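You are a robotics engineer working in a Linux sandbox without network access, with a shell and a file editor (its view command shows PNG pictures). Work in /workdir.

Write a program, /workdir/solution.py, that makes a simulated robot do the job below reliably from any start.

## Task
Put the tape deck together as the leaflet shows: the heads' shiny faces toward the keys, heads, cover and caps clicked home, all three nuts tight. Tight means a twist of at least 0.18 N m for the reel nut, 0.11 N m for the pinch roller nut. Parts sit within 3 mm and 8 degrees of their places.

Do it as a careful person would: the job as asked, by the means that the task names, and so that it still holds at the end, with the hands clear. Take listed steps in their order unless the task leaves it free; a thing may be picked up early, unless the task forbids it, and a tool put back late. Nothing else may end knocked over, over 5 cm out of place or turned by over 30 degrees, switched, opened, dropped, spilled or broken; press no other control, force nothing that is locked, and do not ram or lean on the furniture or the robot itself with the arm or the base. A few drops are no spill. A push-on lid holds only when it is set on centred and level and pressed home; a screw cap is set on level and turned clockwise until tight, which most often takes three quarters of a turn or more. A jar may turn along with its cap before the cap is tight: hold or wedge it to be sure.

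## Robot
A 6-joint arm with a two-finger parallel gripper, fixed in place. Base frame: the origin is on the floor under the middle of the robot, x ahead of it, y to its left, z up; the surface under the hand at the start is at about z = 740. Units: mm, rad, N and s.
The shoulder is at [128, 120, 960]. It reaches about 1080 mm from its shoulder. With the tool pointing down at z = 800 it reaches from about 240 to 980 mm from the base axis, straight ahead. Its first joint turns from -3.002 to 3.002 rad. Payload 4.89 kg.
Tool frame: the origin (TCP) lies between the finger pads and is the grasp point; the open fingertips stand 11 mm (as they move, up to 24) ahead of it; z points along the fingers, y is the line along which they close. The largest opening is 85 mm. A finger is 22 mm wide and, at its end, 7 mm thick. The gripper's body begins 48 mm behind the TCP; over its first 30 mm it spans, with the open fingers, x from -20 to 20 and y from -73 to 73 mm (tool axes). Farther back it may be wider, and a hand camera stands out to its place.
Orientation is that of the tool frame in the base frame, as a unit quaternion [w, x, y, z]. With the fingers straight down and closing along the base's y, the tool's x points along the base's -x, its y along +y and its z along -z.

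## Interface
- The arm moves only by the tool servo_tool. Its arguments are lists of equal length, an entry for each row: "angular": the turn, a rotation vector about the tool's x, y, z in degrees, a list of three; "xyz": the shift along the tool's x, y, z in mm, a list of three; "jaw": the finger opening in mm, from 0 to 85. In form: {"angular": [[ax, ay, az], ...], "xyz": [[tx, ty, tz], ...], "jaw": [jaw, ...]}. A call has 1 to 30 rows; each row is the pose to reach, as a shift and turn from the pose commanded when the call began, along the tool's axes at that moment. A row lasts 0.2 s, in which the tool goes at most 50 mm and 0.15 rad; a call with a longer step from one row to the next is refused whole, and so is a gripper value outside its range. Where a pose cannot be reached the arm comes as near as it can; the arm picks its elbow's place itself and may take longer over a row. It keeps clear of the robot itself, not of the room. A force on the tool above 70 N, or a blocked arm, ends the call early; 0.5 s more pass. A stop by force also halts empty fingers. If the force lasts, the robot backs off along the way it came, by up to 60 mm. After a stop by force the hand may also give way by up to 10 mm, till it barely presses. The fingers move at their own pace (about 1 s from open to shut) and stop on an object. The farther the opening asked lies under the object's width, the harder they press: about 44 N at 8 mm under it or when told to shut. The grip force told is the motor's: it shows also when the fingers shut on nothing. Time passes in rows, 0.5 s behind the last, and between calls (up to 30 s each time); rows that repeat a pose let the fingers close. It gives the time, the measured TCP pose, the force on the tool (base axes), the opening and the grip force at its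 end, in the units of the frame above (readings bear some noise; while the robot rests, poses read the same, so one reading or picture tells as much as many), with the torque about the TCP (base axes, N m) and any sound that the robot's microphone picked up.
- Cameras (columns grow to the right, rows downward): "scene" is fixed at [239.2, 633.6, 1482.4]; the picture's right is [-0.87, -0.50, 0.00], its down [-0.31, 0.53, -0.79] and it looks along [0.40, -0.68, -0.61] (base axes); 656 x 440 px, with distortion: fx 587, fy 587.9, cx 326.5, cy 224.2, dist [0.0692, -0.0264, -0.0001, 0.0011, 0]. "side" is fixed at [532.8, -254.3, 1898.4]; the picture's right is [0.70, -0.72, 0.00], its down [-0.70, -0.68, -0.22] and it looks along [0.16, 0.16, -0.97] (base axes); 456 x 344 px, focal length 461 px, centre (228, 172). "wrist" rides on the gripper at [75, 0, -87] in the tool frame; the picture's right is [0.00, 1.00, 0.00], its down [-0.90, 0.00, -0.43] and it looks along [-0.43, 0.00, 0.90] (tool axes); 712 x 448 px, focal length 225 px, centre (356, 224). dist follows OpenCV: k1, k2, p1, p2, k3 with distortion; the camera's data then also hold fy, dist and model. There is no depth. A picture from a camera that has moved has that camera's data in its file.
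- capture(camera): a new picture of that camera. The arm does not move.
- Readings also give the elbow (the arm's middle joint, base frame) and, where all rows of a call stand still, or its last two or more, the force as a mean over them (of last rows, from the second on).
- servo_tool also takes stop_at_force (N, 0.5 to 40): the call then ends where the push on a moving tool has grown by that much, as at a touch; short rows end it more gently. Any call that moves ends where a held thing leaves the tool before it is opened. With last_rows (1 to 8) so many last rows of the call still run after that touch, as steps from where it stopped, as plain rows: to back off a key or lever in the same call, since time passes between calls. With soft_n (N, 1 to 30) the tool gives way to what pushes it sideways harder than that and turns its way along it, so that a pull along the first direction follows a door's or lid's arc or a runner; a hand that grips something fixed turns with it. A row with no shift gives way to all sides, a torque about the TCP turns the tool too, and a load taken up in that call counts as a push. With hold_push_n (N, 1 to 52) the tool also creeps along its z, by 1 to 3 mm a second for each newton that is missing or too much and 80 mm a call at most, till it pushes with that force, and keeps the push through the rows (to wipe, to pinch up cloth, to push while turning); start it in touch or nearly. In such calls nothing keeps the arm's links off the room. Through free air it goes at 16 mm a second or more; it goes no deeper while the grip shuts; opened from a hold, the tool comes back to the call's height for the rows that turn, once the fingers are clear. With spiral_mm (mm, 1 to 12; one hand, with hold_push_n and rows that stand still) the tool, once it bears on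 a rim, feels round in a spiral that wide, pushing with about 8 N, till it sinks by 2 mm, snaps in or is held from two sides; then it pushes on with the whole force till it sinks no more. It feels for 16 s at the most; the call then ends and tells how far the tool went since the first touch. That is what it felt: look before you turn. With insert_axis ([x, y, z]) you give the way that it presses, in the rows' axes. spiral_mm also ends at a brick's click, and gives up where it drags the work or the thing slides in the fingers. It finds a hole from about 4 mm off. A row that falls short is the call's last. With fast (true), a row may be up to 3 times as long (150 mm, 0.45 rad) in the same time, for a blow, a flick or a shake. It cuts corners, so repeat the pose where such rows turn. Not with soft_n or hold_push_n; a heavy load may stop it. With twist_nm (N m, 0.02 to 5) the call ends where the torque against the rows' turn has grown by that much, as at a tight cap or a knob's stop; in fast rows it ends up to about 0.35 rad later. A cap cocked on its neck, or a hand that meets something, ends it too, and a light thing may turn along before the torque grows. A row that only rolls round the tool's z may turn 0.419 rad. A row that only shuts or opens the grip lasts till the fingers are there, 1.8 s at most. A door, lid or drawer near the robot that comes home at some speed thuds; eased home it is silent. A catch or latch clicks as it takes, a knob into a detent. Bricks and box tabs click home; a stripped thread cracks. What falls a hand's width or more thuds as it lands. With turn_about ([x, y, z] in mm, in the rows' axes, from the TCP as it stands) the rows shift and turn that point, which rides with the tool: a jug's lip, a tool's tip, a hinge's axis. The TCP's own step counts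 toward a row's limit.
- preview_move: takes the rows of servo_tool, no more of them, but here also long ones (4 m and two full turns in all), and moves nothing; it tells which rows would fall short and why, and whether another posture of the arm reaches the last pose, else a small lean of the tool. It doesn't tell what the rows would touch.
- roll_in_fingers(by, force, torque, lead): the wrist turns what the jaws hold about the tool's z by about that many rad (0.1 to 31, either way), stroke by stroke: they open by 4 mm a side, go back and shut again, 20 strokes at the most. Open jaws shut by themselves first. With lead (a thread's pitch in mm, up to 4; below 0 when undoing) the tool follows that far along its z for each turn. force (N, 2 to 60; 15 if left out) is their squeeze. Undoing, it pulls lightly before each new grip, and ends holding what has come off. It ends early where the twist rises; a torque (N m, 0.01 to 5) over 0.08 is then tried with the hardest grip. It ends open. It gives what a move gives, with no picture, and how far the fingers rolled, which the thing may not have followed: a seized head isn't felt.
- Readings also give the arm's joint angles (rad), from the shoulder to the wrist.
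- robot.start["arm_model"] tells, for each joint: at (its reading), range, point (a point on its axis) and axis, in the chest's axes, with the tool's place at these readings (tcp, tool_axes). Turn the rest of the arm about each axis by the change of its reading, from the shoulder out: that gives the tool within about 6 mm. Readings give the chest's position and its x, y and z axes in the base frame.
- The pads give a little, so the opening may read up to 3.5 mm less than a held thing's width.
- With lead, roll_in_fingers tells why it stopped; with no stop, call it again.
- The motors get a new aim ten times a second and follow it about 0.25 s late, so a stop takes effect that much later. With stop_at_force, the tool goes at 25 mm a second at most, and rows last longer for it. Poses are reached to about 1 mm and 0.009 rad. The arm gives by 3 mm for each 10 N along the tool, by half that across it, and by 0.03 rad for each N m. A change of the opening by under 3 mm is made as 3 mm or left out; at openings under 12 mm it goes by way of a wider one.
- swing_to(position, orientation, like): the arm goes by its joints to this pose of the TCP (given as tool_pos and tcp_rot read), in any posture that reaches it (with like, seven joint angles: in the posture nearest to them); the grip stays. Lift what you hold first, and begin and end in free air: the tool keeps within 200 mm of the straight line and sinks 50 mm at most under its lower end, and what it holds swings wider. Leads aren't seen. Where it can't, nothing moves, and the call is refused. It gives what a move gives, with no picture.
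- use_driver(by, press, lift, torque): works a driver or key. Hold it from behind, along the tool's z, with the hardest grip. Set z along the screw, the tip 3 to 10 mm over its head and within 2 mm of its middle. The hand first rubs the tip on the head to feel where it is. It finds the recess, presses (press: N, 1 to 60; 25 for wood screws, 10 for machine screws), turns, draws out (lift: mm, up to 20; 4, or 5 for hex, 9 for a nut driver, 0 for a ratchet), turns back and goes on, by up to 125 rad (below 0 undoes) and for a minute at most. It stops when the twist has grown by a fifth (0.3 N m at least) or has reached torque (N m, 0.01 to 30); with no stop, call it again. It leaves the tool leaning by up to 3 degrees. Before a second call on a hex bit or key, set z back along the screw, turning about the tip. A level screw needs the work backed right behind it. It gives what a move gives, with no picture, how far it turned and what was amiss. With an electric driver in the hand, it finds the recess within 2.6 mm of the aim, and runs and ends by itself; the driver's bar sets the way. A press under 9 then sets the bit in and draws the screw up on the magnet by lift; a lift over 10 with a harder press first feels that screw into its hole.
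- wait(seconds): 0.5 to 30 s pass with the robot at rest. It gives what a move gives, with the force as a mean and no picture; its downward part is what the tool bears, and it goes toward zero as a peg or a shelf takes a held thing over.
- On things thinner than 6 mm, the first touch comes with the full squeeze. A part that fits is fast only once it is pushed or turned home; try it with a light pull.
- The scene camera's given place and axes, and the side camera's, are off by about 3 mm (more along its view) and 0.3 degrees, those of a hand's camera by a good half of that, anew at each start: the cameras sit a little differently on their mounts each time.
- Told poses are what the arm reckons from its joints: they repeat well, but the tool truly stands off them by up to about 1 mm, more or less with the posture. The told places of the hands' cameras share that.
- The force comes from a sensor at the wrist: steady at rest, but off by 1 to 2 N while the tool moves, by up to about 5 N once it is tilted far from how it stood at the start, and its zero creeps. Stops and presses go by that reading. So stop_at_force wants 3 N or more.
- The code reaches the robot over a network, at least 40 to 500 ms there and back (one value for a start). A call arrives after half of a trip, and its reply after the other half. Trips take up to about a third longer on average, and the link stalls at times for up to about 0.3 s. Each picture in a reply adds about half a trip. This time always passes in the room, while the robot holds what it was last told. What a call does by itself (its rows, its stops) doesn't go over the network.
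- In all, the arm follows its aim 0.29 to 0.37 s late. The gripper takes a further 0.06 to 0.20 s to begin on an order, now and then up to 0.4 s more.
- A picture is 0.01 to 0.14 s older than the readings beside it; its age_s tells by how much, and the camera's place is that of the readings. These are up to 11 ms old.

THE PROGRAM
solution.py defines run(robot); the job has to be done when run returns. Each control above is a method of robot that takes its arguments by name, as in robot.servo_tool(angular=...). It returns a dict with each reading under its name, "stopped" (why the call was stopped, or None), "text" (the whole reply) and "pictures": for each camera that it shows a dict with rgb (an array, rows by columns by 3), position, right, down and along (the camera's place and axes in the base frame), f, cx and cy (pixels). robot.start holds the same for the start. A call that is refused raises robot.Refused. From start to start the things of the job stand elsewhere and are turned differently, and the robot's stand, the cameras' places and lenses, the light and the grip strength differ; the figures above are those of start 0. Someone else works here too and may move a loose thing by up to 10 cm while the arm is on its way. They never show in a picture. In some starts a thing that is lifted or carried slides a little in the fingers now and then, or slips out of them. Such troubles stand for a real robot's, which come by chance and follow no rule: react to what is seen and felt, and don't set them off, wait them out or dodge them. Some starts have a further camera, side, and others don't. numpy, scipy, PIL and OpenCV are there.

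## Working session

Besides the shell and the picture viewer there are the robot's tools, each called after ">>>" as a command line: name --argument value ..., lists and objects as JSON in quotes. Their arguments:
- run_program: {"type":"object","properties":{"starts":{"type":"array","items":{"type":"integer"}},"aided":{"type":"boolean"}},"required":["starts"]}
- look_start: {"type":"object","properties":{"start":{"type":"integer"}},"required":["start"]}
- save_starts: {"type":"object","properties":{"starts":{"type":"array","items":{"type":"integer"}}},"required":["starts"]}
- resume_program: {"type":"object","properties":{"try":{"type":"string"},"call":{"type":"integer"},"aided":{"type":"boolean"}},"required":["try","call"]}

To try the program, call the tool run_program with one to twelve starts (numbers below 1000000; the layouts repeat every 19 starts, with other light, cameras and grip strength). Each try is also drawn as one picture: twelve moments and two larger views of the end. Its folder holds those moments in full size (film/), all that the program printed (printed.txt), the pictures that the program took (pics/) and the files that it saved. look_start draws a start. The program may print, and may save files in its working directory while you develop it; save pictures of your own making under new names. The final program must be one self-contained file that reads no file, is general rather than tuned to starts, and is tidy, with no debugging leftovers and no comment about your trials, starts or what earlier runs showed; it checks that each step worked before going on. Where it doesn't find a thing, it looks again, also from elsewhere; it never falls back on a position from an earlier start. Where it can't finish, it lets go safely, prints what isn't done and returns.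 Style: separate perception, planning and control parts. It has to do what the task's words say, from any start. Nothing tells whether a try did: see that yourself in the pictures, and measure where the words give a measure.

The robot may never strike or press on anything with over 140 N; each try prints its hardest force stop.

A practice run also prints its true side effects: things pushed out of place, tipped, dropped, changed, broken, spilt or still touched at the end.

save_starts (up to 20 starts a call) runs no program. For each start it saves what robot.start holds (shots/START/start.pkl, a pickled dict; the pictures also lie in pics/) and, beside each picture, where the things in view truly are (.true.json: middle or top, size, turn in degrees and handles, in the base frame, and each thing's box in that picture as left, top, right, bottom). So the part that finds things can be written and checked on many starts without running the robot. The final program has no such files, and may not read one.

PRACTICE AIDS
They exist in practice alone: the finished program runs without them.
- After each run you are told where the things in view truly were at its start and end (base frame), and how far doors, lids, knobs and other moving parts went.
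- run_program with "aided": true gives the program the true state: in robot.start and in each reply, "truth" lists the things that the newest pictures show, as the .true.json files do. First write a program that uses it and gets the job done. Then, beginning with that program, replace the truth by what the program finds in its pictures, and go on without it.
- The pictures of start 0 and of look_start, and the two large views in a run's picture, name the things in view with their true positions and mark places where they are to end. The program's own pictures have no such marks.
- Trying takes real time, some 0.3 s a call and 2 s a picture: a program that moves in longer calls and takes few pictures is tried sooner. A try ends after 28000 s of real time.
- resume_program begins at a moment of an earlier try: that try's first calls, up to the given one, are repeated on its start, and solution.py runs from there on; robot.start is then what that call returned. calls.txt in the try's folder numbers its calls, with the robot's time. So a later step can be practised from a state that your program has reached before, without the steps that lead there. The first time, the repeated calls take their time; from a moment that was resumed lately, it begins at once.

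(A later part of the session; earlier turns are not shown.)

```bash
cd /workdir; cat src/c1_picture.py src/c2_spots.py
```

```text
# =====================================================================================
# Perception
# =====================================================================================

FAINT_EDGE = 0.035   # relative contrast per pixel that counts as half an edge
DIRECTIONS = 8
SPOT_CELL, SMALLEST_SPOT = 2.0, 70.0


class Picture:
    """A picture with its camera. `blockers` are solids that may stand in front of a thing."""

    def __init__(self, data, mount=np.eye(4), blockers=()):
        self.rgb = np.ascontiguousarray(data["rgb"])
        axes = np.stack([data["right"], data["down"], data["along"]], 1)
        self.told = pose(data["position"], Rotation.from_matrix(axes).as_matrix())
        self.frame = self.told @ mount
        self.focal = np.array([data["f"], data.get("fy", data["f"])])
        self.centre = np.array([data["cx"], data["cy"]]) - 0.5
        self.distortion = data.get("dist")
        self.blockers = list(blockers)
        self.foreground = self.evidence = None

    @property
    def eye(self):
        return self.frame[:3, 3]

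    def project(self, points, widest=4.0):
        local = (points - self.eye) @ self.frame[:3, :3]
        flat = np.clip(local[..., :2] / np.maximum(local[..., 2:], 1e-3), -widest, widest)
        if self.distortion is not None:
            square = np.minimum((flat ** 2).sum(-1, keepdims=True), 1.5)
            flat = flat * (1 + self.distortion[0] * square + self.distortion[1] * square ** 2)
        return flat * self.focal + self.centre

    def inside(self, pixels, border=2):
        size = np.array(self.rgb.shape[1::-1])
        return ((pixels >= border) & (pixels < size - 1 - border)).all(-1)

    def sees(self, points):
        seen = self.inside(self.project(points))
        if not seen.any():
            return seen
        low, high = points[seen].min(0), points[seen].max(0)
        sight = (low + high) / 2 - self.eye
        for solid in self.blockers:
            offset = solid.frame[:3, 3] - self.eye
            share = np.clip(offset @ sight / (sight @ sight), 0, 1)
            if np.linalg.norm(offset - share * sight) < np.linalg.norm(solid.half) + np.linalg.norm(high - low) / 2:
                seen[seen] = ~solid.hides(points[seen], self.eye)
        return seen

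    def tidy(self):
        """Drop what was worked out from the picture, to save memory."""
        self.evidence = None
        for name in ("gradient", "light", "edge_maps"):
            self.__dict__.pop(name, None)

    def foreground_of(self, site):
        if self.foreground is None:
            self.foreground = foreground(self, site)
        return self.foreground

    @cached_property
    def gradient(self):
        """Change per pixel of the three colours along the rows and along the columns."""
        smooth = cv2.GaussianBlur(self.rgb.astype(np.float32), (0, 0), 0.7)
        return [cv2.Scharr(smooth, cv2.CV_32F, *order, scale=1 / 32) for order in ((1, 0), (0, 1))]

    @cached_property
    def light(self):
        """Local brightness, by which contrasts are divided so that edges in shade count too."""
        return cv2.GaussianBlur(self.rgb.mean(2).astype(np.float32), (0, 0), 2.5) + 40

    @cached_property
    def edge_maps(self):
        """For each direction, how surely an edge running that way passes near each pixel."""
        gx, gy = self.gradient
        xx, xy, yy = [(a * b).sum(2) / self.light ** 2 for a, b in ((gx, gx), (gx, gy), (gy, gy))]
        maps, cross = [], cv2.getStructuringElement(cv2.MORPH_CROSS, (3, 3))
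        for angle in np.arange(DIRECTIONS) * math.pi / DIRECTIONS:
            c, s = math.cos(angle), math.sin(angle)
            along = np.maximum(c * c * xx + 2 * c * s * xy + s * s * yy, 0)
            straight = np.maximum(np.sqrt(np.maximum(xx + yy - along, 0)) - np.sqrt(along), 0) ** 2
            maps.append(cv2.GaussianBlur(cv2.dilate(straight / (straight + FAINT_EDGE ** 2), cross), (0, 0), 1.0))
        return np.array(maps)


def sample(image, pixels):
    """Bilinear values of an image at an array (rows, columns, 2) of pixel positions."""
    return cv2.remap(image, pixels.astype(np.float32), None, cv2.INTER_LINEAR,
                     borderMode=cv2.BORDER_REPLICATE)


def visible_edges(picture, shape, frame):
    """Points and tangents, in the base frame, of the model's edge samples that are in view."""
    edges = shape.edges[shape.edges_seen(moved(inverse(frame), [picture.eye]))[1]]
    points = moved(frame, edges[:, :3])
    seen = picture.sees(points)
    return points[seen], edges[seen, 3:6] @ frame[:3, :3].T


def edge_support(pictures, shape, frame, offsets):
    """The share of the model's edges that the pictures show, for each shift of the model."""
    found, total = np.zeros(len(offsets)), 1e-6
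    for picture in pictures:
        points, tangents = visible_edges(picture, shape, frame)
        along = picture.project(points + tangents) - picture.project(points)
        direction = np.round(np.arctan2(along[:, 1], along[:, 0]) * DIRECTIONS / np.pi).astype(int)
        pixels = np.round(picture.project(points + offsets[:, None])).astype(int)
        columns, rows = np.clip(pixels, 0, np.array(picture.rgb.shape[1::-1]) - 1).transpose(2, 0, 1)
        lengths = np.linalg.norm(along, axis=1)
        found += picture.edge_maps[direction % DIRECTIONS, rows, columns] @ lengths
        total += lengths.sum()
    return found / total


@dataclass
class EdgeMatch:
    """Model edge samples in one picture and how far off the picture's own edges lie."""
    points: np.ndarray
    pulls: np.ndarray       # pixels across the edge for each mm that the point moves
    offsets: np.ndarray     # pixels
    lengths: np.ndarray     # pixels
    strengths: np.ndarray   # 0 to 1
    reach: float

    @property
    def weights(self):
        return self.strengths * np.minimum(self.lengths, 3) / (1 + (self.offsets / (0.35 * self.reach)) ** 2)

    def rows(self, frame):
        """How the offsets change with a small motion of the points in the axes of `frame`."""
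        pulls = self.pulls @ frame[:3, :3]
        return np.c_[pulls, np.cross(moved(inverse(frame), self.points), pulls)]


def match_edges(picture, shape, frame, reach):
    """Look up to `reach` pixels to both sides of each visible model edge for a real one."""
    points, tangents = visible_edges(picture, shape, frame)
    if not len(points):
        return EdgeMatch(points, points, *np.zeros((3, 0)), reach)
    pixels = picture.project(points)
    along = picture.project(points + tangents) - pixels
    across = unit(along) @ [[0, 1], [-1, 0]]
    steps = np.arange(-reach - 0.5, reach + 0.6, 0.5)
    spots = pixels[:, None] + steps[:, None] * across[:, None]
    light = sample(picture.light, pixels[:, None])[..., None]
    gx, gy = [sample(image, spots) / light for image in picture.gradient]
    nx, ny = across[:, 0, None, None], across[:, 1, None, None]
    contrast = np.linalg.norm(gx * nx + gy * ny, axis=2)
    straight = np.maximum(contrast - 0.7 * np.linalg.norm(gx * ny - gy * nx, axis=2), 0)[:, 1:-1]
    before, middle, after = contrast[:, :-2], contrast[:, 1:-1], contrast[:, 2:]
    strength = straight ** 2 / (straight ** 2 + FAINT_EDGE ** 2) * ((middle >= before) & (middle > after))
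    best = (strength * straight ** 0.3 * np.exp(-(steps[1:-1] / reach) ** 2)).argmax(1)
    before, middle, after, strength = [values[np.arange(len(best)), best]
                                       for values in (before, middle, after, strength)]
    peak = np.clip(0.25 * (after - before) / (2 * middle - before - after + 1e-9), -0.3, 0.3)
    pulls = np.stack([((picture.project(points + 0.1 * axis) - pixels) * across).sum(1) * 10
                      for axis in (X, Y, Z)], 1)
    return EdgeMatch(points, pulls, steps[1:-1][best] + peak, np.linalg.norm(along, axis=1), strength, reach)


def least_squares(rows, matches, stiffness, drift=0.0):
    """The step that best removes the offsets; `stiffness` pulls `drift` + step toward zero."""
    rows, stiffness = np.concatenate(rows), np.array(stiffness, float)
    weights = np.concatenate([match.weights for match in matches])
    offsets = np.concatenate([match.offsets for match in matches])
    return np.linalg.solve(rows.T @ (rows * weights[:, None]) + np.diag(stiffness),
                           rows.T @ (weights * offsets) - stiffness * drift)


def fitted(pictures, shape, frame, reaches, stiffness, axes=np.eye(4), is_anchored=False):
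    """The pose moved onto the pictures' edges.

    `stiffness` resists shifts and turns in the frame `axes`: of each step, or if anchored of their sum.
    """
    drift = np.zeros(6)
    for reach in reaches:
        basis = placed(axes, frame[:3, 3])
        matches = [match_edges(picture, shape, frame, reach) for picture in pictures]
        step = least_squares([match.rows(basis) for match in matches], matches, stiffness, drift * is_anchored)
        frame, drift = basis @ small_motion(step) @ inverse(basis) @ frame, drift + step
    return frame


def edge_fit(pictures, shape, frame):
    """The share of the model's edges that lie closely on edges of the pictures."""
    matches = [match_edges(picture, shape, frame, 1.5) for picture in pictures]
    found = sum((m.lengths * m.strengths * np.exp(-(m.offsets / 0.8) ** 2)).sum() for m in matches)
    return found / (sum(m.lengths.sum() for m in matches) + 20)


def grid(xs, ys, z=0.0):
    """Points (rows, columns, 3) of a level grid."""
    x, y = np.meshgrid(xs, ys)
    return np.stack([x, y, z + np.zeros_like(x, float)], -1)


def offsets_around(radius, step):
    ticks = np.arange(-round(radius / step), round(radius / step) + 1) * step
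    offsets = grid(ticks, ticks).reshape(-1, 3)
    return offsets[np.linalg.norm(offsets, axis=1) <= 1.1 * radius]


def spot_deck(pictures):
    """The deck's rough pose, from the green of the mat and the white of its top."""
    cell = 8.0
    xs, ys = np.arange(-1100, 1500, cell), np.arange(-1300, 1300, cell)
    green, white = np.zeros((2, len(ys), len(xs)), np.float32)
    for picture in pictures:
        rgb = picture.rgb.astype(np.float32)
        greenness = np.clip(10 * (rgb[..., 1] - rgb[..., 0]) / (rgb[..., 1] + rgb[..., 0] + 20), -1, 1)
        whiteness = np.clip(5 * (rgb.min(2) / (rgb.max(2) + 40) - 0.5), -1, 1)
        for total, image, height in ((green, greenness, 0), (white, whiteness, 2 * CASE.half[2])):
            points = grid(xs, ys, MAT_HEIGHT + height)
            total += sample(image, picture.project(points)) * picture.sees(points)
    ticks = np.arange(-64, 65) * cell
    best = (-np.inf, None)
    for yaw in range(0, 360, 3):
        points = moved(turn(Z, -yaw), grid(ticks, ticks, -1))
        on_mat, near_mat = MAT.distance(points) < 0, MAT.distance(points) < 50
        on_case = CASE.distance(points + 2 * Z) < 0
        score = (cv2.filter2D(green, -1, (2.0 * (on_mat & ~on_case) - near_mat).astype(np.float32))
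                 + cv2.filter2D(white, -1, (on_case * np.sign(points[..., 1] + 90)).astype(np.float32)))
        row, column = np.unravel_index(score.argmax(), score.shape)
        if score[row, column] > best[0]:
            best = (score[row, column], shift(xs[column], ys[row], MAT_HEIGHT) @ turn(Z, yaw))
    return best[1]


def calibrate(pictures, deck):
    """The deck's pose and the hand camera's offset on its mount, from views all round."""
    offsets = offsets_around(24, 2.0)
    trials = [deck @ turn(Z, yaw) for yaw in np.arange(-4, 4.1, 1.0)]
    support = np.array([edge_support(pictures, ROUGH_DECK, trial, offsets) for trial in trials])
    trial, offset = np.unravel_index(support.argmax(), support.shape)
    deck, mount = pose(offsets[offset]) @ trials[trial], np.zeros(6)
    for reach in (5, 4, 3, 2, 2, 1.5, 1.5, 1.5, 1.5):
        for picture in pictures:
            picture.frame = picture.told @ small_motion(mount)
        matches = [match_edges(picture, DECK, deck, reach) for picture in pictures]
        rows = [np.c_[match.rows(deck), -match.rows(picture.frame)] for match, picture in zip(matches, pictures)]
        step = least_squares(rows, matches, [1, 1, 1e9, 1e12, 1e12, 1] + [2] * 3 + [1e6] * 3, np.r_[[0] * 6, mount])
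        deck, mount = deck @ small_motion(step[:6]), mount + step[6:]
    return deck, small_motion(mount)


def white_of(pictures, deck):
    """The colour of the deck's white top, by which the colour cast and the exposure are taken out."""
    points = moved(deck, grid(np.arange(-130, 131, 10), np.arange(-20, 111, 10), 59).reshape(-1, 3))
    colours = [sample(picture.rgb, picture.project(points)[None])[0][picture.sees(points)] for picture in pictures]
    return np.median(np.concatenate(colours), 0).astype(np.float32)


class Site:
    """The things that stay where they are: the deck, its mat with the two strips, and the leaflet."""

    def __init__(self, deck, white=None):
        self.deck, self.white = deck, white
        self.mat, *self.strips, self.case, self.plate = self.ground = [
            solid.at(deck) for solid in (MAT, *STRIPS, CASE, HEAD_PLATE)]
        self.fittings = [solid.at(deck) for solid in (*FITTINGS, LEAFLET)]
        self.solids = self.ground + self.fittings

    def height(self, points):
        """The height of the ground under points."""
        heights = np.full(points.shape[:-1], TABLE_HEIGHT)
        for solid in self.ground:
            over = (np.abs(solid.local(points)[..., :2]) < solid.half[:2]).all(-1)
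            heights[over] = solid.frame[2, 3] + solid.half[2]
        return heights

    def grounded(self, points):
        return np.concatenate([points[..., :2], self.height(points)[..., None]], -1)

    def layers(self):
        """Solids from the lowest up, each with the number of its plain colour, or 0."""
        return ([(WORK_AREA.at(self.deck), 1), (self.mat, 2)] + [(line.at(self.deck), 0) for line in MAT_LINES]
                + [(strip, 1) for strip in self.strips] + [(self.case.grown(1), 0)]
                + [(solid.at(self.deck), label) for label, solid in enumerate((*TOP_PANELS, HEAD_PLATE), 3)]
                + [(solid.grown(1), 0) for solid in self.fittings])


def paint(image, picture, solid, value):
    """Fill the solid's outline in the picture, leaving out what lies behind the camera."""
    corners = solid.corners
    depths = (corners - picture.eye) @ picture.frame[:3, 2] - 15
    ahead, behind = np.nonzero((depths[:, None] > 0) & (depths <= 0))
    shares = (depths[ahead] / (depths[ahead] - depths[behind]))[:, None]
    points = np.r_[corners[depths > 0], corners[ahead] + shares * (corners[behind] - corners[ahead])]
    if len(points):
        pixels = np.round(4 * picture.project(points, np.inf)).astype(np.int32)
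        cv2.fillConvexPoly(image, cv2.convexHull(pixels), value, shift=2)


def log_colours(rgb):
    """Redness, blueness and brightness, each on a scale where 1 is a clear difference."""
    return np.log(rgb + np.float32(15)) @ np.float32([[6.5, 0, 0.7], [-6.5, -5.5, 0.7], [0, 5.5, 0.7]])


def foreground(picture, site):
    """How unlike the ground round it each pixel is, from 0 to 1; NaN where no plain ground is due."""
    labels = np.zeros(picture.rgb.shape[:2], np.uint8)
    for solid, label in site.layers() + [(solid.grown(3), 0) for solid in picture.blockers if solid is not site.case]:
        paint(labels, picture, solid, label)
    colours = log_colours(cv2.GaussianBlur(picture.rgb.astype(np.float32), (0, 0), 0.8))
    few, width = colours[::4, ::4], 5.5 * picture.focal[0] / max(picture.eye[2] - TABLE_HEIGHT, 100)
    result, block = np.full(labels.shape, np.nan, np.float32), np.ones((5, 5))
    for label in np.unique(labels[labels > 0]):
        region = (labels == label).astype(np.uint8)
        inner, outer = cv2.erode(region, block) > 0, cv2.dilate(region, block) > 0
        if inner.sum() < 30:
            continue
        usual = ground = np.median(colours[inner], 0)
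        for _ in range(4):
            trust = inner[::4, ::4] / (1 + ((few - ground) ** 2).sum(2)) ** 2
            ground = ((cv2.GaussianBlur(few * trust[..., None], (0, 0), width) + 1e-4 * usual)
                      / (cv2.GaussianBlur(trust, (0, 0), width) + 1e-4)[..., None])
        unlike = ((colours - cv2.resize(ground, labels.shape[::-1]))[outer] ** 2).sum(1) ** 2
        result[outer] = np.fmin(result[outer], unlike / (unlike + 2))
    result[labels == 0] = np.nan
    return result


class Spot:
    """A patch of ground on which something lies."""

    def __init__(self, cells):
        (x, y), self.radius = cv2.minEnclosingCircle(cells[:, :2].astype(np.float32))
        self.cells, self.middle = cells, np.array([x, y, cells[:, 2].mean()])

    def meets(self, other):
        return np.linalg.norm(self.middle[:2] - other.middle[:2]) < other.radius

    @property
    def solids(self):
        height = 70 if self.radius > 80 else 30
        return [cylinder(self.radius, (-6, height)).at(pose(self.middle))]


def find_spots(pictures, site, middle=None, radius=None):
    """The spots on which the pictures agree, all over the table or round `middle`."""
    middle = WORK_AREA.at(site.deck).frame[:3, 3] if middle is None else middle
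    xs, ys = [np.arange(-half, half, SPOT_CELL) for half in (WORK_AREA.half[:2] if radius is None else [radius] * 2)]
    cells = site.grounded(moved(placed(site.deck, middle), grid(xs, ys))) + 6 * Z
    total, count = np.zeros((2, *cells.shape[:2]), np.float32)
    for picture in pictures:
        pixels = picture.project(cells)
        values = sample(picture.foreground_of(site), pixels)
        usable = (np.isfinite(values) & picture.inside(pixels) & (unit(picture.eye - cells)[..., 2] > 0.55)
                  & ~site.case.hides(cells, picture.eye))
        total, count = total + np.where(usable, values, 0), count + usable
    taken = (cv2.GaussianBlur(total, (0, 0), 0.8) > 0.45 * cv2.GaussianBlur(count, (0, 0), 0.8) + 0.1).astype(np.uint8)
    taken = cv2.morphologyEx(taken, cv2.MORPH_OPEN, np.ones((3, 3)))
    number, labels = cv2.connectedComponents(taken)
    patches = [cells[labels == label] for label in range(1, number)]
    return [Spot(patch) for patch in patches if len(patch) * SPOT_CELL ** 2 > SMALLEST_SPOT]
```

```bash
cd /workdir; cat src/c3_parts.py src/c4_bench.py
```

```text
def step_up(values, middle, width):
    return 1 / (1 + np.exp(np.clip((middle - values) / width, -30, 30)))


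def colour_maps(picture, site):
    """For each colour, how far each pixel speaks for (1) or against (-1) a part of that colour."""
    stands_out = np.nan_to_num(picture.foreground_of(site), nan=0.6)
    logs = np.log(cv2.GaussianBlur(picture.rgb.astype(np.float32), (0, 0), 0.6) / site.white + 0.05)
    warm, yellow, bright = logs[..., 0] - logs[..., 1], logs[..., 1] - logs[..., 2], logs.mean(2)
    plain = step_up(-np.abs(warm), -0.28, 0.05) * step_up(-np.abs(yellow), -0.34, 0.06)
    grey = plain * step_up(bright, -1.25, 0.15)
    likeness = {BLACK: step_up(-bright, 0.6, 0.12) * np.maximum(plain, step_up(-bright, 1.9, 0.15)),
                GREY: grey, SHINY: grey,
                RED: step_up(warm, 0.45, 0.07),
                BLUE: step_up(-warm - yellow, 0.4, 0.08),
                BRASS: step_up(yellow - 0.7 * np.abs(warm), 0.35, 0.08)}
    return np.array([2 * likeness[colour] * stands_out - 1 for colour in sorted(likeness)], np.float32)


def evidence(picture, site):
    """The picture's edge maps and colour maps in one stack."""
    if picture.evidence is None:
        picture.evidence = np.r_[picture.edge_maps - np.float32(0.2), colour_maps(picture, site)]
    return picture.evidence


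def sample_evidence(picture, shape, rotations, centres):
    """The model's samples that the picture shows, for many poses: pose index, pixel, map and weight."""
    eyes = np.einsum("oji,oj->oi", rotations, picture.eye - centres)

    def turned(index, vectors):
        return np.einsum("pij,pj->pi", rotations[index], vectors)

    edge_pose, index = shape.edges_seen(eyes)
    edge_points = centres[edge_pose] + turned(edge_pose, shape.edges[index, :3])
    along = picture.project(edge_points + turned(edge_pose, shape.edges[index, 3:6])) - picture.project(edge_points)
    directions = np.round(np.arctan2(along[:, 1], along[:, 0]) * DIRECTIONS / np.pi) % DIRECTIONS
    lengths = np.linalg.norm(shape.edges[index, 3:6], axis=1)

    face_pose, index = shape.faces_seen(eyes)
    faces = shape.faces[index]
    face_points, normals = centres[face_pose] + turned(face_pose, faces[:, :3]), turned(face_pose, faces[:, 3:6])
    areas = faces[:, 6] * (normals * unit(picture.eye - face_points)).sum(1)
    areas[np.isin(faces[:, 7], (SHINY, BRASS)) & (normals[:, 2] < 0.7)] *= 0.1   # metal mirrors the ground

    points = np.r_[edge_points, face_points]
    seen = picture.sees(points)
    return (np.r_[edge_pose, face_pose][seen], picture.project(points[seen]),
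            np.r_[directions, DIRECTIONS - 1 + faces[:, 7]][seen].astype(int), np.r_[lengths, areas / 6][seen])


def support(pictures, site, shape, rotations, positions):
    """How well the pictures bear out the model at positions (turns, places, 3) near each other."""
    centres, scores = positions.mean(1), np.zeros(positions.shape[:2])
    for picture in pictures:
        maps = evidence(picture, site)
        strides = np.array([1, maps.shape[2]])
        owners, pixels, layers, weights = sample_evidence(picture, shape, rotations, centres)
        starts = np.round(pixels).astype(int) @ strides + layers * maps[0].size
        shifts = np.round(picture.project(positions) - picture.project(centres)[:, None]).astype(int) @ strides
        for place, column in enumerate(shifts.T):
            values = maps.take(starts + column[owners], mode="clip")
            scores[:, place] += np.bincount(owners, weights * values, len(centres))
    return scores / len(pictures)


def resting_turns(kind, site, middle):
    """Orientations in which the part can lie there, and for each whether it leans on a step."""
    level = []
    for up in kind.rests:
        span = 360 if abs(up[2]) < 1 else max(kind.period, 1)
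        level += [turn(Z, yaw) @ aligning(up, Z) for yaw in np.arange(0, span, min(20, 300 / kind.radius))]
    leaning = []
    for downhill in (*site.deck[:3, :2].T, *-site.deck[:3, :2].T):
        heights = site.height(middle + np.linspace(-1, 1, 9)[:, None] * (kind.radius + 2) * downhill)
        if (np.diff(heights) < 0).any():
            for angle in (14, 27, 40) if kind.radius < 25 else (5, 10, 20):
                leaning += [turn(np.cross(Z, downhill), angle) @ frame for frame in level]
    return np.array(level + leaning)[:, :3, :3], np.arange(len(level) + len(leaning)) >= len(level)


def settled(kind, site, rotations, places):
    """Positions (turns, places, 3) at which the part, so turned, touches the ground."""
    points = np.einsum("oij,pj->opi", rotations, kind.points)
    lowest = np.argsort(points[..., 2], 1)[:, :len(kind.points) // 2:max(1, len(kind.points) // 100)]
    points = np.take_along_axis(points, lowest[..., None], 1)
    positions = np.tile(places, (len(rotations), 1, 1))
    for i, place in enumerate(places):
        positions[:, i, 2] = (site.height(points + place) - points[..., 2]).max(1)
    return positions


@dataclass(eq=False)
class Part:
    """A part at a pose, and how well the pictures bear it out."""
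    kind: Kind
    frame: np.ndarray
    score: float = 0.0    # for weighing sightings against each other
    edges: float = 0.0    # the share of its edges that were found
    colour: float = 0.0   # from -1 to 1
    leans: bool = False   # on a step or on another thing

    @property
    def position(self):
        return self.frame[:3, 3]

    @property
    def solids(self):
        return [solid.at(self.frame) for solid in self.kind.rough.solids]

    @property
    def is_sure(self):
        return self.edges > 0.28 and self.edges + 0.4 * self.colour > 0.33


def judged(pictures, site, kind, frame, leans=False):
    edge_length, colour, area = 0.0, 0.0, 1e-6
    for picture in pictures:
        _, pixels, layers, weights = sample_evidence(picture, kind.shape, frame[None, :3, :3], frame[None, :3, 3])
        columns, rows = np.round(pixels).astype(int).T
        is_face = layers >= DIRECTIONS
        colour += (weights * evidence(picture, site)[layers, rows, columns])[is_face].sum()
        area, edge_length = area + weights[is_face].sum(), edge_length + weights[~is_face].sum()
    edges = edge_fit(pictures, kind.shape, frame)
    score = (colour + 1.5 * edge_length * (edges - 0.2)) / len(pictures)
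    return Part(kind, frame, score * (0.94 if leans else 1), edges, colour / area, leans)


def refitted(pictures, site, kind, frame, leans=False):
    """The part with its pose moved onto the edges near it; unless it leans, it keeps its tilt and height."""
    stiffness = (1, 1, 3, 300, 300, 100) if leans else (1, 1, 1e5, 1e7, 1e7, 100)
    frame = fitted(pictures, kind.shape, frame, (4, 3, 2, 2, 1.5), stiffness)
    return judged(pictures, site, kind, frame, leans)


def best_of(parts):
    return max(parts, key=lambda part: part.score, default=None)


def locate(pictures, site, kind, middle, radius=6.0):
    """The best pose for a part of this kind that lies within `radius` of `middle`."""
    if kind.holder is not None and np.linalg.norm((moved(inverse(site.deck), middle) - kind.holder[:3, 3])[:2]) < 25:
        kept = refitted(pictures, site, kind, site.deck @ kind.holder)
        if kept.edges > 0.47:
            return kept
    rotations, leans = resting_turns(kind, site, middle)
    positions = settled(kind, site, rotations, middle + offsets_around(radius, 2.0 if kind.radius < 35 else 3.0))
    scores = support(pictures, site, kind.rough, rotations, positions)
    places, scores = scores.argmax(1), scores.max(1)
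    parts = []
    for group in (np.nonzero(~leans)[0], np.nonzero(leans)[0]):
        for i in group[np.argsort(-scores[group])[:6]]:
            if scores[i] >= min(0.6 * scores.max(), scores.max()):
                parts.append(refitted(pictures, site, kind, pose(positions[i, places[i]], rotations[i]), leans[i]))
    return best_of(parts)


def right_way_round(pictures, site, part, expected=None):
    """The best of the poses that look much like the part's; in doubt, the one that was expected."""
    parts = [part]
    for twin in part.kind.twins:
        frame = part.frame @ twin
        if not part.leans:
            frame = placed(frame, settled(part.kind, site, frame[None, :3, :3], frame[None, :3, 3])[0, 0])
        parts.append(refitted(pictures, site, part.kind, frame, part.leans))
    if expected is not None:
        for other in parts:
            other.score *= 1.15 if angle_between(other.frame[:3, 2], expected[:3, 2]) < 50 else 1
    return best_of(parts)


def densest(cells, radius):
    """The middle of the disc that covers the most cells, and those cells."""
    few = cells[::1 + len(cells) // 500]
    middle = few[(np.linalg.norm(few[:, None, :2] - few[:, :2], axis=2) < radius).sum(1).argmax()]
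    for _ in range(3):
        inside = cells[np.linalg.norm(cells[:, :2] - middle[:2], axis=1) < radius + 3]
        middle = inside.mean(0)
    return middle, inside


def may_be(pictures, site, kind, cells):
    """Whether a patch is large enough for the kind and shows enough of its colour."""
    shares = [(sample(evidence(picture, site)[DIRECTIONS - 1 + kind.colour], picture.project(cells)[None]) > -0.3).mean()
              for picture in pictures]
    return len(cells) * SPOT_CELL ** 2 > 0.45 * kind.smallest_footprint and max(shares) > 0.12


def recognise(pictures, site, spot, kinds):
    """The parts, of the kinds listed, that make up a spot."""
    reach = spot.radius + 6
    cells = [patch.cells for patch in find_spots(pictures, site, spot.middle, spot.radius + 30)
             if np.linalg.norm(patch.cells[:, :2] - spot.middle[:2], axis=1).min() < reach]
    cells, kinds, found = np.concatenate(cells or [spot.cells]), list(kinds), []
    while len(cells) * SPOT_CELL ** 2 > SMALLEST_SPOT:
        trials = []
        for kind in sorted(set(kinds), key=KINDS.index):
            middle, inside = densest(cells, kind.radius)
            if may_be(pictures, site, kind, inside):
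                trials.append(locate(pictures, site, kind, middle))
        best = best_of([part for part in trials if part.is_sure and not any(overlap(part, other) for other in found)])
        if best is None:
            middle, _ = densest(cells, 12)
            cells = cells[np.linalg.norm(cells[:, :2] - middle[:2], axis=1) > (25 if len(cells) < 300 else np.inf)]
            continue
        found.append(right_way_round(pictures, site, best))
        kinds.remove(best.kind)
        cells = cells[~covered(cells, found[-1], 7)]
    return found


def covered(points, part, margin):
    """Which points lie within `margin` of the part's outline as seen from above."""
    outline = cv2.convexHull(moved(part.frame, part.kind.points)[:, :2].astype(np.float32))
    return np.array([cv2.pointPolygonTest(outline, (float(x), float(y)), True) > -margin for x, y, _ in points])


def overlap(part, other):
    points = moved(part.frame, part.kind.points)
    return min(solid.distance(np.r_[points, [part.position]]).min() for solid in other.solids) < -3


def in_fingers(picture, site, kind, tool, expected):
    """The held part as the picture shows it."""
    axes = pose(rotation=np.stack([unit(np.cross(tool[:3, 1], Z)), tool[:3, 1], unit(np.cross(np.cross(tool[:3, 1], Z), tool[:3, 1]))], 1))
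    frame = fitted([picture], kind.shape, expected, (4, 3, 2, 2, 1.5), (25, 5, 2, 1e6, 1e4, 1e6), axes, True)
    return judged([picture], site, kind, frame)


def deck_in_view(picture, site):
    """The deck's pose as one picture shows it, which takes in the arm's error in this very posture."""
    return fitted([picture], DECK, site.deck, (3, 2, 1.5, 1.5), (30, 30, 1e6, 1e12, 1e12, 1e6), is_anchored=True)


def on_seat(pictures, site, seat):
    """The seat's part, at whatever height on its post or in its holes the pictures show it."""
    parts = []
    for rise in np.arange(0, seat.travel + 2, 2.0):
        frame = fitted(pictures, seat.kind.shape, raised(site.deck @ seat.frame, rise), (2.5, 2, 1.5),
                       (60, 60, 1, 1e7, 1e7, 1e4))
        parts.append(judged(pictures, site, seat.kind, frame))
    return max(parts, key=lambda part: part.edges + 0.2 * part.colour)


class Bench:
    """What is known to lie where."""

    def __init__(self, site):
        self.site = site
        self.loose = []     # parts that are still to be mounted
        self.mounted = {}   # for each seat, the part on it
        self.clutter = []   # spots that hold something else, or have not been looked at closely

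    def parts(self, without=None):
        return [part for part in (*self.loose, *self.mounted.values()) if part is not without]

    def space(self, without=None):
        things = self.parts(without) + self.clutter
        return Space(self.site.solids + [solid for thing in things for solid in thing.solids], TABLE_HEIGHT)

    def of_kind(self, kind):
        return [part for part in self.loose if part.kind is kind]

    def wanted(self, kind):
        """How many parts of a kind are still to be mounted."""
        return kind.count - sum(seat.kind is kind for seat in self.mounted)

    def missing(self):
        return [kind for kind in KINDS if len(self.of_kind(kind)) < self.wanted(kind)]

    def add(self, part):
        """Take in a sighting, unless better ones already fill its place or make up the number."""
        rivals = [other for other in self.loose if overlap(part, other) or overlap(other, part)]
        if any(rival.score > part.score for rival in rivals):
            return
        self.loose = [other for other in self.loose if other not in rivals] + [part]
        for surplus in sorted(self.of_kind(part.kind), key=lambda other: -other.score)[self.wanted(part.kind):]:
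            self.loose.remove(surplus)

    def forget(self, part):
        self.loose = [other for other in self.loose if other is not part]
```

```bash
cd /workdir; cat src/d1_space.py src/d2_moves.py
```

```text
# =====================================================================================
# Planning
# =====================================================================================

SHOULDER = np.array([60.0, 0, 960])   # where the arm's first two axes cross
UPPER_ARM, FOREARM, WRIST_SIDE, WRIST_LINK, TOOL_LENGTH = 425.0, 392.0, 134.0, 100.0, 242.0
ROLL_LIMIT = 170.0
STEEPEST = 60.0                       # the tool's largest lean


class Posture:
    """How the arm stands, elbow up, with the tool at a position and pointing one way."""

    def __init__(self, position, direction):
        self.wrist = position - TOOL_LENGTH * direction
        offset = self.wrist - SHOULDER
        radius = math.hypot(*offset[:2])
        swing = math.atan2(offset[1], offset[0]) - math.asin(min(1, WRIST_SIDE / radius))
        self.sideways = np.array([-math.sin(swing), math.cos(swing), 0])
        self.link = unit(np.cross(direction, self.sideways))
        self.unrolled = pose(position, np.stack([-self.link, np.cross(self.link, direction), direction], 1))
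        self.forearm_end = self.wrist - WRIST_LINK * self.link - WRIST_SIDE * self.sideways
        self.span = np.linalg.norm(self.forearm_end - SHOULDER)
        self.possible = 220 < self.span < UPPER_ARM + FOREARM - 9 and radius > 280

    def roll(self, tool):
        return heading(self.unrolled[:3, :3].T @ tool[:3, 0])

    def balls(self):
        """Centres and radii of balls that cover the wrist and the forearm."""
        outward = unit(self.forearm_end - SHOULDER)
        along = (UPPER_ARM ** 2 - FOREARM ** 2 + self.span ** 2) / (2 * self.span)
        elbow = SHOULDER + along * outward + math.sqrt(UPPER_ARM ** 2 - along ** 2) * np.cross(outward, self.sideways)
        centres = [self.wrist + 55 * self.unrolled[:3, 2], self.wrist, self.wrist - WRIST_LINK * self.link]
        centres += [self.forearm_end + share * (elbow - self.forearm_end) for share in (0, 0.2, 0.4, 0.6)]
        return np.array(centres), np.array([55, 70, 70, 70, 60, 60, 60])


def posture_of(tool):
    return Posture(tool[:3, 3], tool[:3, 2])


def roll_of(tool):
    return posture_of(tool).roll(tool)


def lean_of(tool):
    return angle_between(tool[:3, 2], -Z)


def reachable(tool):
    posture = posture_of(tool)
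    return posture.possible and abs(posture.roll(tool)) < ROLL_LIMIT and lean_of(tool) <= STEEPEST


def twist_between(a, b):
    return cv2.Rodrigues(a[:3, :3].T @ b[:3, :3])[0].ravel()


def stretch(start, end, step=45.0, step_angle=7.5):
    """Tool poses from `start` (left out) to `end` on a straight line, within the wrist's range."""
    twist, rolls = twist_between(start, end), (roll_of(start), roll_of(end))
    is_plain = np.linalg.norm(twist) < 0.3 and abs(rolls[1] - rolls[0]) < 180

    def at(share):
        position = start[:3, 3] + share * (end[:3, 3] - start[:3, 3])
        if is_plain:
            return placed(start @ small_motion([0, 0, 0, *share * twist]), position)
        direction = unit(start[:3, 2] + share * (end[:3, 2] - start[:3, 2]))
        return Posture(position, direction).unrolled @ turn(Z, rolls[0] + share * (rolls[1] - rolls[0]))

    count = max(1, math.ceil(np.linalg.norm(end[:3, 3] - start[:3, 3]) / step))
    while True:
        poses = [at(i / count) for i in range(count + 1)]
        largest = math.degrees(max(np.linalg.norm(twist_between(a, b)) for a, b in zip(poses, poses[1:])))
        if largest <= step_angle:
            return poses[1:]
        count = math.ceil(count * largest / step_angle)


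@lru_cache(None)
def hand_points(opening):
    """Points on the hand, and how far each should stay from things: the more, the farther back."""
    hand = hand_shape(opening)
    points = [hand.edges[:, :3], CAMERA_HOUSING.surface(6)[0], CAMERA_HOUSING.corners]
    for solid in hand.solids:
        spots, normals = solid.surface(8)
        points += [spots[hand.outside(spots + normals)], solid.corners[:8]]
    points = np.concatenate(points)
    return points, 0.6 + 0.04 * (finger_length(opening) - points[:, 2])


class Space:
    """A set of solids above the table, for telling how near something comes to them."""

    def __init__(self, solids, floor):
        self.solids, self.floor = list(solids), floor
        self.lows = np.array([solid.corners.min(0) for solid in self.solids])
        self.highs = np.array([solid.corners.max(0) for solid in self.solids])

    def gap(self, points, margins=0.0, enough=25.0):
        """The least distance, less the points' margins; only values below `enough` are exact."""
        margins = np.broadcast_to(margins, len(points))
        gap, reach = min(enough, (points[:, 2] - margins).min() - self.floor), enough + margins.max()
        lows, highs = self.lows - reach, self.highs + reach
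        for i in np.nonzero(((lows < points.max(0)) & (highs > points.min(0))).all(1))[0]:
            near = ((points > lows[i]) & (points < highs[i])).all(1)
            if near.any():
                gap = min(gap, (self.solids[i].distance(points[near]) - margins[near]).min())
        return gap

    def hand_gap(self, tool, opening, load=None, enough=25.0):
        """The gap left by the arm, the hand and the points `load` that it carries (tool frame)."""
        if not reachable(tool):
            return -np.inf
        points, margins = hand_points(round(min(max(opening, 0), WIDEST)))
        gaps = [self.gap(moved(tool, points), margins, enough), self.gap(*posture_of(tool).balls(), enough)]
        if load is not None:
            gaps.append(self.gap(moved(tool, load), 0, enough))
        return min(gaps)

    def route(self, start, end, opening, load=None, margin=14.0):
        """Corner poses of the lowest clear way: up, across and down. None if there is none."""
        def is_clear(a, b, needed):
            return all(self.hand_gap(tool, opening, load, needed + 1) > needed for tool in stretch(a, b, 15))

        if is_clear(start, end, margin):
            return [end]
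        lowest = min(start[2, 3], end[2, 3])
        for height in np.arange(lowest + 20, self.floor + 420, 20):
            first, second = [raised(tool, max(0, height - tool[2, 3])) for tool in (start, end)]
            if is_clear(first, second, margin):
                if is_clear(start, first, -1.5) and is_clear(second, end, -1.5):
                    return [first, second, end]
                return None
        return None


def hand_at(eye, yaw, pitch=0.0):
    """The tool pose that brings the hand camera to `eye`."""
    tool = tool_down(yaw, pitch)
    return placed(tool, eye - tool[:3, :3] @ HAND_CAMERA)


def overhead_view(space, target, yaw, height):
    """A pose from which `target` lies in the middle of the view ahead of the fingers."""
    for pitch in (-6, 8, 20, 32):
        eye = target + moved(turn(Z, yaw), [-height * math.tan(math.radians(pitch + 4)), 0, height])
        tool = hand_at(eye, yaw, pitch)
        if space.hand_gap(tool, WIDEST) > 20:
            return tool
    return None


def deck_views(space, deck):
    """Views of the deck from four sides and two heights."""
    ahead = heading(deck[:3, 3] - SHOULDER) - 12
    views = [overhead_view(space, moved(deck, [0, -35, 60]), ahead + yaw, height)
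             for yaw, height in ((-130, 230), (-45, 170), (45, 230), (130, 170))]
    return [view for view in views if view is not None]


def table_views(space, deck, height=290.0, yaw=0.0):
    """Views that between them show all of the table round the deck, most of it twice or more."""
    views = []
    for row, y in enumerate((100, -90, -280)):
        for x in np.array([-430, -150, 150, 430]) * (-1) ** row:
            views.append(overhead_view(space, moved(deck, [x, y, 0]), heading(deck[:3, 1]) + yaw, height))
    return [view for view in views if view is not None]


def views_round(space, middle):
    """Views that show the ground round a place from four sides."""
    ahead = heading(middle - SHOULDER)
    views = [overhead_view(space, middle + moved(turn(Z, ahead + angle), [80, 0, 0]), ahead + yaw, 240)
             for angle, yaw in ((45, 30), (135, 30), (225, -30), (315, -30))]
    return [view for view in views if view is not None]


def close_views(space, site, target, radius, tool):
    """Three near views of a place, from the left, from above and from the right."""
    ring = target + offsets_around(radius, radius)
    plans = []
    for height in np.arange(max(140, 2.8 * radius), 300, 30):
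        for yaw in heading(site.deck[:3, 0]) + np.arange(0, 360, 30):
            for pitch in (0, 18, 32):
                eyes = [target + height * moved(turn(Z, yaw), [-math.tan(math.radians(pitch + ahead)), side, 1])
                        for ahead, side in ((18, 0.6), (-8, 0), (18, -0.6))]
                hidden = np.mean([site.case.hides(ring, eye) for eye in eyes])
                cost = height / 40 + pitch / 15 + abs(wrapped(yaw - heading(-tool[:3, 0]))) / 100 + 15 * hidden
                plans.append((cost, eyes, yaw, pitch))
    for _, eyes, yaw, pitch in sorted(plans, key=lambda plan: plan[0]):
        views = [hand_at(eye, yaw, pitch) for eye in eyes]
        if all(space.hand_gap(view, WIDEST) > 18 for view in views):
            is_nearer = np.linalg.norm(views[0] - tool) < np.linalg.norm(views[-1] - tool)
            return views if is_nearer else views[::-1]
    return []


APPROACH = 32.0           # the straight way along the fingers, to a part and away from it
SNUG, ROOMY = 6.0, 13.0   # how much wider than a part the fingers open
LEAST_CONTACT = 4.0


class Grips:
    """All the ways to hold a kind of part, as tool poses in the part's frame."""

    def __init__(self, kind):
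        self.kind = kind
        rows = [row for pinch in kind.pinches for sign in (1, -1) for angle in range(0, 360, 5)
                for row in self.at_angle(pinch, sign * pinch.across, angle)]
        self.holds, self.widths, self.costs = [np.array(column) for column in zip(*rows)]
        self.is_axial = (self.holds[:, 2, 2] < -0.9999) & (np.abs(self.holds[:, :2, 3]).max(1) < 0.01)

    @staticmethod
    def at_angle(pinch, across, angle):
        """Pose, width and cost of the grips with one direction of the fingers: the less contact, the dearer."""
        forward = moved(turn(across, angle), -pinch.along)
        rotation = np.stack([np.cross(across, forward), across, forward], 1)
        sideways, _, ahead = pinch.along @ rotation
        line, tip = spaced(-pinch.length / 2, pinch.length / 2, 0.25), finger_length(pinch.width)
        for side in (0, -3, 3):
            for depth in np.arange(-6, 7, 1.0):
                contact = ((np.abs(line * sideways - side) < 9) & (line * ahead < depth - 2 * abs(sideways))).sum() / 4
                if contact >= LEAST_CONTACT:
                    yield (pose(pinch.middle + rotation @ [side, 0, depth - tip], rotation), pinch.width,
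                           14 / min(contact, 12) + 0.15 * abs(side) + 0.015 * abs(pinch.middle[0]))

    @lru_cache(None)
    def stance_costs(self, up):
        """What each grip costs by the hand's lean when `up` points up; infinite where the ground is in the way."""
        upward = np.array(up) @ self.holds[:, :3, :3]
        lean, sideways = np.degrees(np.arccos(np.clip(-upward[:, 2], -1, 1))), np.degrees(np.arcsin(upward[:, 1] / 1.01))
        room = self.holds[:, :3, 3] @ up - (self.kind.rough.corners @ up).min()
        usable = lean <= STEEPEST
        for width in np.unique(self.widths):
            corners = np.r_[hand_shape(round(width + SNUG)).corners, CAMERA_HOUSING.corners]
            which = usable & (self.widths == width)
            room[which] += (upward[which] @ corners.T).min(1)
        return np.where(usable & (room > 0.6), (lean / 28) ** 2 + (sideways / 20) ** 2, np.inf)

    @lru_cache(None)
    def fits_round(self, index):
        """Whether the open hand stays clear of the part itself."""
        points = moved(self.holds[index], hand_points(round(self.widths[index] + SNUG))[0])
        return min(solid.distance(points).min() for solid in self.kind.rough.solids) > 1


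grips_of = lru_cache(None)(Grips)


def working_gap(space, tool, width, enough=6.0):
    """The least room that the hand has while it takes or leaves a part at this pose."""
    gap = enough
    for spot, opening in ((tool, width + SNUG), (tool, width), (tool @ shift(z=-APPROACH), width + SNUG),
                          (raised(tool, 25), width)):
        gap = min(gap, space.hand_gap(spot, opening, enough=enough))
        if gap < -2:
            break
    return gap


def widest_opening(space, tool, width):
    """How far the fingers can open round a part here, to allow for an error in its place."""
    for opening in np.arange(width + ROOMY, width + SNUG, -2.0):
        if min(space.hand_gap(tool @ shift(z=-back), opening, enough=2) for back in (0, APPROACH / 2)) > 0.5:
            return opening
    return width + SNUG


class Station:
    """A pose of a part at which the hand is to take it or leave it."""

    def __init__(self, space, kind, frame, seat=None, surcharge=0.0):
        self.space, self.grips, self.frame, self.seat = space, grips_of(kind), frame, seat
        self.estimates = self.grips.stance_costs(tuple(np.round(frame[2, :3], 3))) + surcharge
        if seat is not None and seat.twist:
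            self.estimates = np.where(self.grips.is_axial, self.estimates, np.inf)
        self.known = {}

    def gap(self, hold, width):
        tool = self.frame @ hold
        if self.seat is not None and self.seat.twist:
            points, margins = hand_points(round(width + 10))
            swept = [self.space.gap(moved(tool @ turn(Z, angle), points), margins, 6) for angle in range(0, 360, 20)]
            return min(min(swept) + 1.5, working_gap(self.space, tool, width) + 1.5)
        if self.seat is not None and self.seat.clicks:
            tool = raised(tool, 2)   # the last bit can be pressed from above
        return working_gap(self.space, tool, width)

    def cost(self, index):
        if index not in self.known:
            hold, width = self.grips.holds[index], self.grips.widths[index]
            gap = self.gap(hold, width) if reachable(self.frame @ hold) else -1
            self.known[index] = self.estimates[index] + 4 * math.exp(-gap / 1.6) if gap > 0 else np.inf
            if gap > 0 and self.seat is None:
                self.known[index] += 0.15 * (width + ROOMY - widest_opening(self.space, self.frame @ hold, width))
        return self.known[index]


@dataclass(eq=False)
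class Move:
    """One pick and place: to a seat, or to a free place on the way there."""
    start: Station
    end: Station
    hold: np.ndarray   # the tool's pose in the part's frame
    width: float
    cost: float


def cheapest(stations, index, limit):
    """The station where a grip costs least, and that cost, if it is below `limit`."""
    best = None
    for station in sorted(stations, key=lambda station: station.estimates[index]):
        if station.estimates[index] + 0.5 >= limit:
            break
        if station.cost(index) < limit:
            best, limit = station, station.cost(index)
    return best, limit


def best_move(starts, ends, slack=0.3, most_trials=500):
    """The cheapest move from one of the starts to one of the ends, give or take `slack`."""
    if not ends:
        return None
    grips = starts[0].grips
    at_start, at_end = [np.min([station.estimates for station in stations], 0) for stations in (starts, ends)]
    bounds, best, limit = grips.costs + at_start + at_end, None, 1e3
    for index in np.argsort(bounds)[:most_trials]:
        if bounds[index] >= limit:
            break
        start, taking = cheapest(starts, index, limit - grips.costs[index] - at_end[index])
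        if start is not None and grips.fits_round(index):
            end, leaving = cheapest(ends, index, limit - grips.costs[index] - taking)
            if end is not None:
                best = Move(start, end, grips.holds[index], grips.widths[index], grips.costs[index] + taking + leaving)
                limit = best.cost - slack
    return best


def look_alikes(kind, frame):
    """The poses that leave a part just as it is; for a round one, the first has its y axis level."""
    if not kind.period:
        frame = frame @ turn(Z, heading(frame[2, :2]) if abs(frame[2, 2]) < 0.999 else 0)
    return [frame @ turn(Z, angle) for angle in np.arange(0, 360, kind.period or 15)]


def free_places(bench, part, count=2):
    """Level places with room all round, within easy reach and not far from the part."""
    site, kind = bench.site, part.kind
    points = site.grounded(moved(site.deck, grid(np.arange(-480, 441, 20), np.arange(-330, 181, 20)).reshape(-1, 3)))
    ring = offsets_around(kind.radius + 18, (kind.radius + 18) / 3)
    is_level = (site.height(points[:, None] + ring) == points[:, 2:]).all(1) & (points[:, 2] <= MAT_HEIGHT + 0.1)
    is_inside = WORK_AREA.at(site.deck).local(points)[:, 1] > kind.radius + 35 - WORK_AREA.half[1]
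    points = points[is_level & is_inside]
    solids = [solid for solid in bench.space(part).solids if solid is not site.mat]
    room = np.min([solid.distance(points + 10 * Z) + (40 if solid in site.strips else 0) for solid in solids], 0)
    stretch_out = np.linalg.norm(points[:, :2] - SHOULDER[:2], axis=1)
    scores = (np.minimum(room - kind.radius, 100) - 0.06 * np.linalg.norm(points - part.position, axis=1)
              - 0.4 * np.maximum(np.abs(stretch_out - 540) - 110, 0))
    scores[room < kind.radius + 12] = -np.inf
    places = []
    while len(places) < count and np.isfinite(scores).any():
        places.append(points[scores.argmax()])
        scores[np.linalg.norm(points - places[-1], axis=1) < 150] = -np.inf
    return places


def stages(bench, part):
    """Poses in which the part can be set down safely."""
    frames = []
    for place in free_places(bench, part):
        for up in part.kind.stands:
            height = -(part.kind.rough.corners @ up).min()
            frames += [pose(place + height * Z) @ turn(Z, yaw) @ aligning(up, Z) for yaw in range(0, 360, 30)]
    return frames


def lies_true(part):
    """Whether its tilt is known well enough to take it straight to its seat."""
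    return not part.leans and (part.kind.period > 0 or part.frame[2, 2] > 0.99)


def plan_move(bench, part, seat=None):
    """The next move toward the seat, by way of regrips where needed; without a seat, out of the way."""
    space, kind = bench.space(part), part.kind
    starts = [Station(space, kind, frame) for frame in look_alikes(kind, part.frame)]
    if seat is None:
        return best_move(starts, [Station(space, kind, frame) for frame in stages(bench, part)])
    ends = [Station(space, kind, frame, seat) for frame in look_alikes(kind, bench.site.deck @ seat.frame)]
    move = best_move(starts, ends) if lies_true(part) else None
    waiting = [] if move else [Station(space, kind, frame) for frame in stages(bench, part)]
    while move is None and waiting and ends:
        onward = [(stage, best_move([stage], ends, slack=1.0, most_trials=60)) for stage in waiting]
        ends = [Station(space, kind, stage.frame, surcharge=step.cost) for stage, step in onward if step]
        waiting = [stage for stage, step in onward if step is None]
        move = best_move(starts, ends)
    return move


def plan_resting(bench, part, hold, width):
    """The best pose in which to set down a part that is already in the hand."""
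    space = bench.space(part)
    frames = sorted(stages(bench, part), key=lambda frame: round(lean_of(frame @ hold) / 5))
    for drop in (0, 3, 6, 10):
        for frame in frames:
            if working_gap(space, raised(frame @ hold, drop), width) > 0:
                return raised(frame, drop)
    return None


def in_order(bench, seats):
    """A step's seats, sorted so that a hand which has to lean with a head does so over empty seats."""
    def urgency(seat):
        parts = bench.of_kind(seat.kind)
        if seat.kind.period != 360 or not parts:
            return 0
        up = parts[0].frame[2, :3]
        return -2 if abs(up[1]) > 0.8 else np.sign(up[0]) * (seats.index(seat) - 1)

    return sorted(seats, key=urgency)
```

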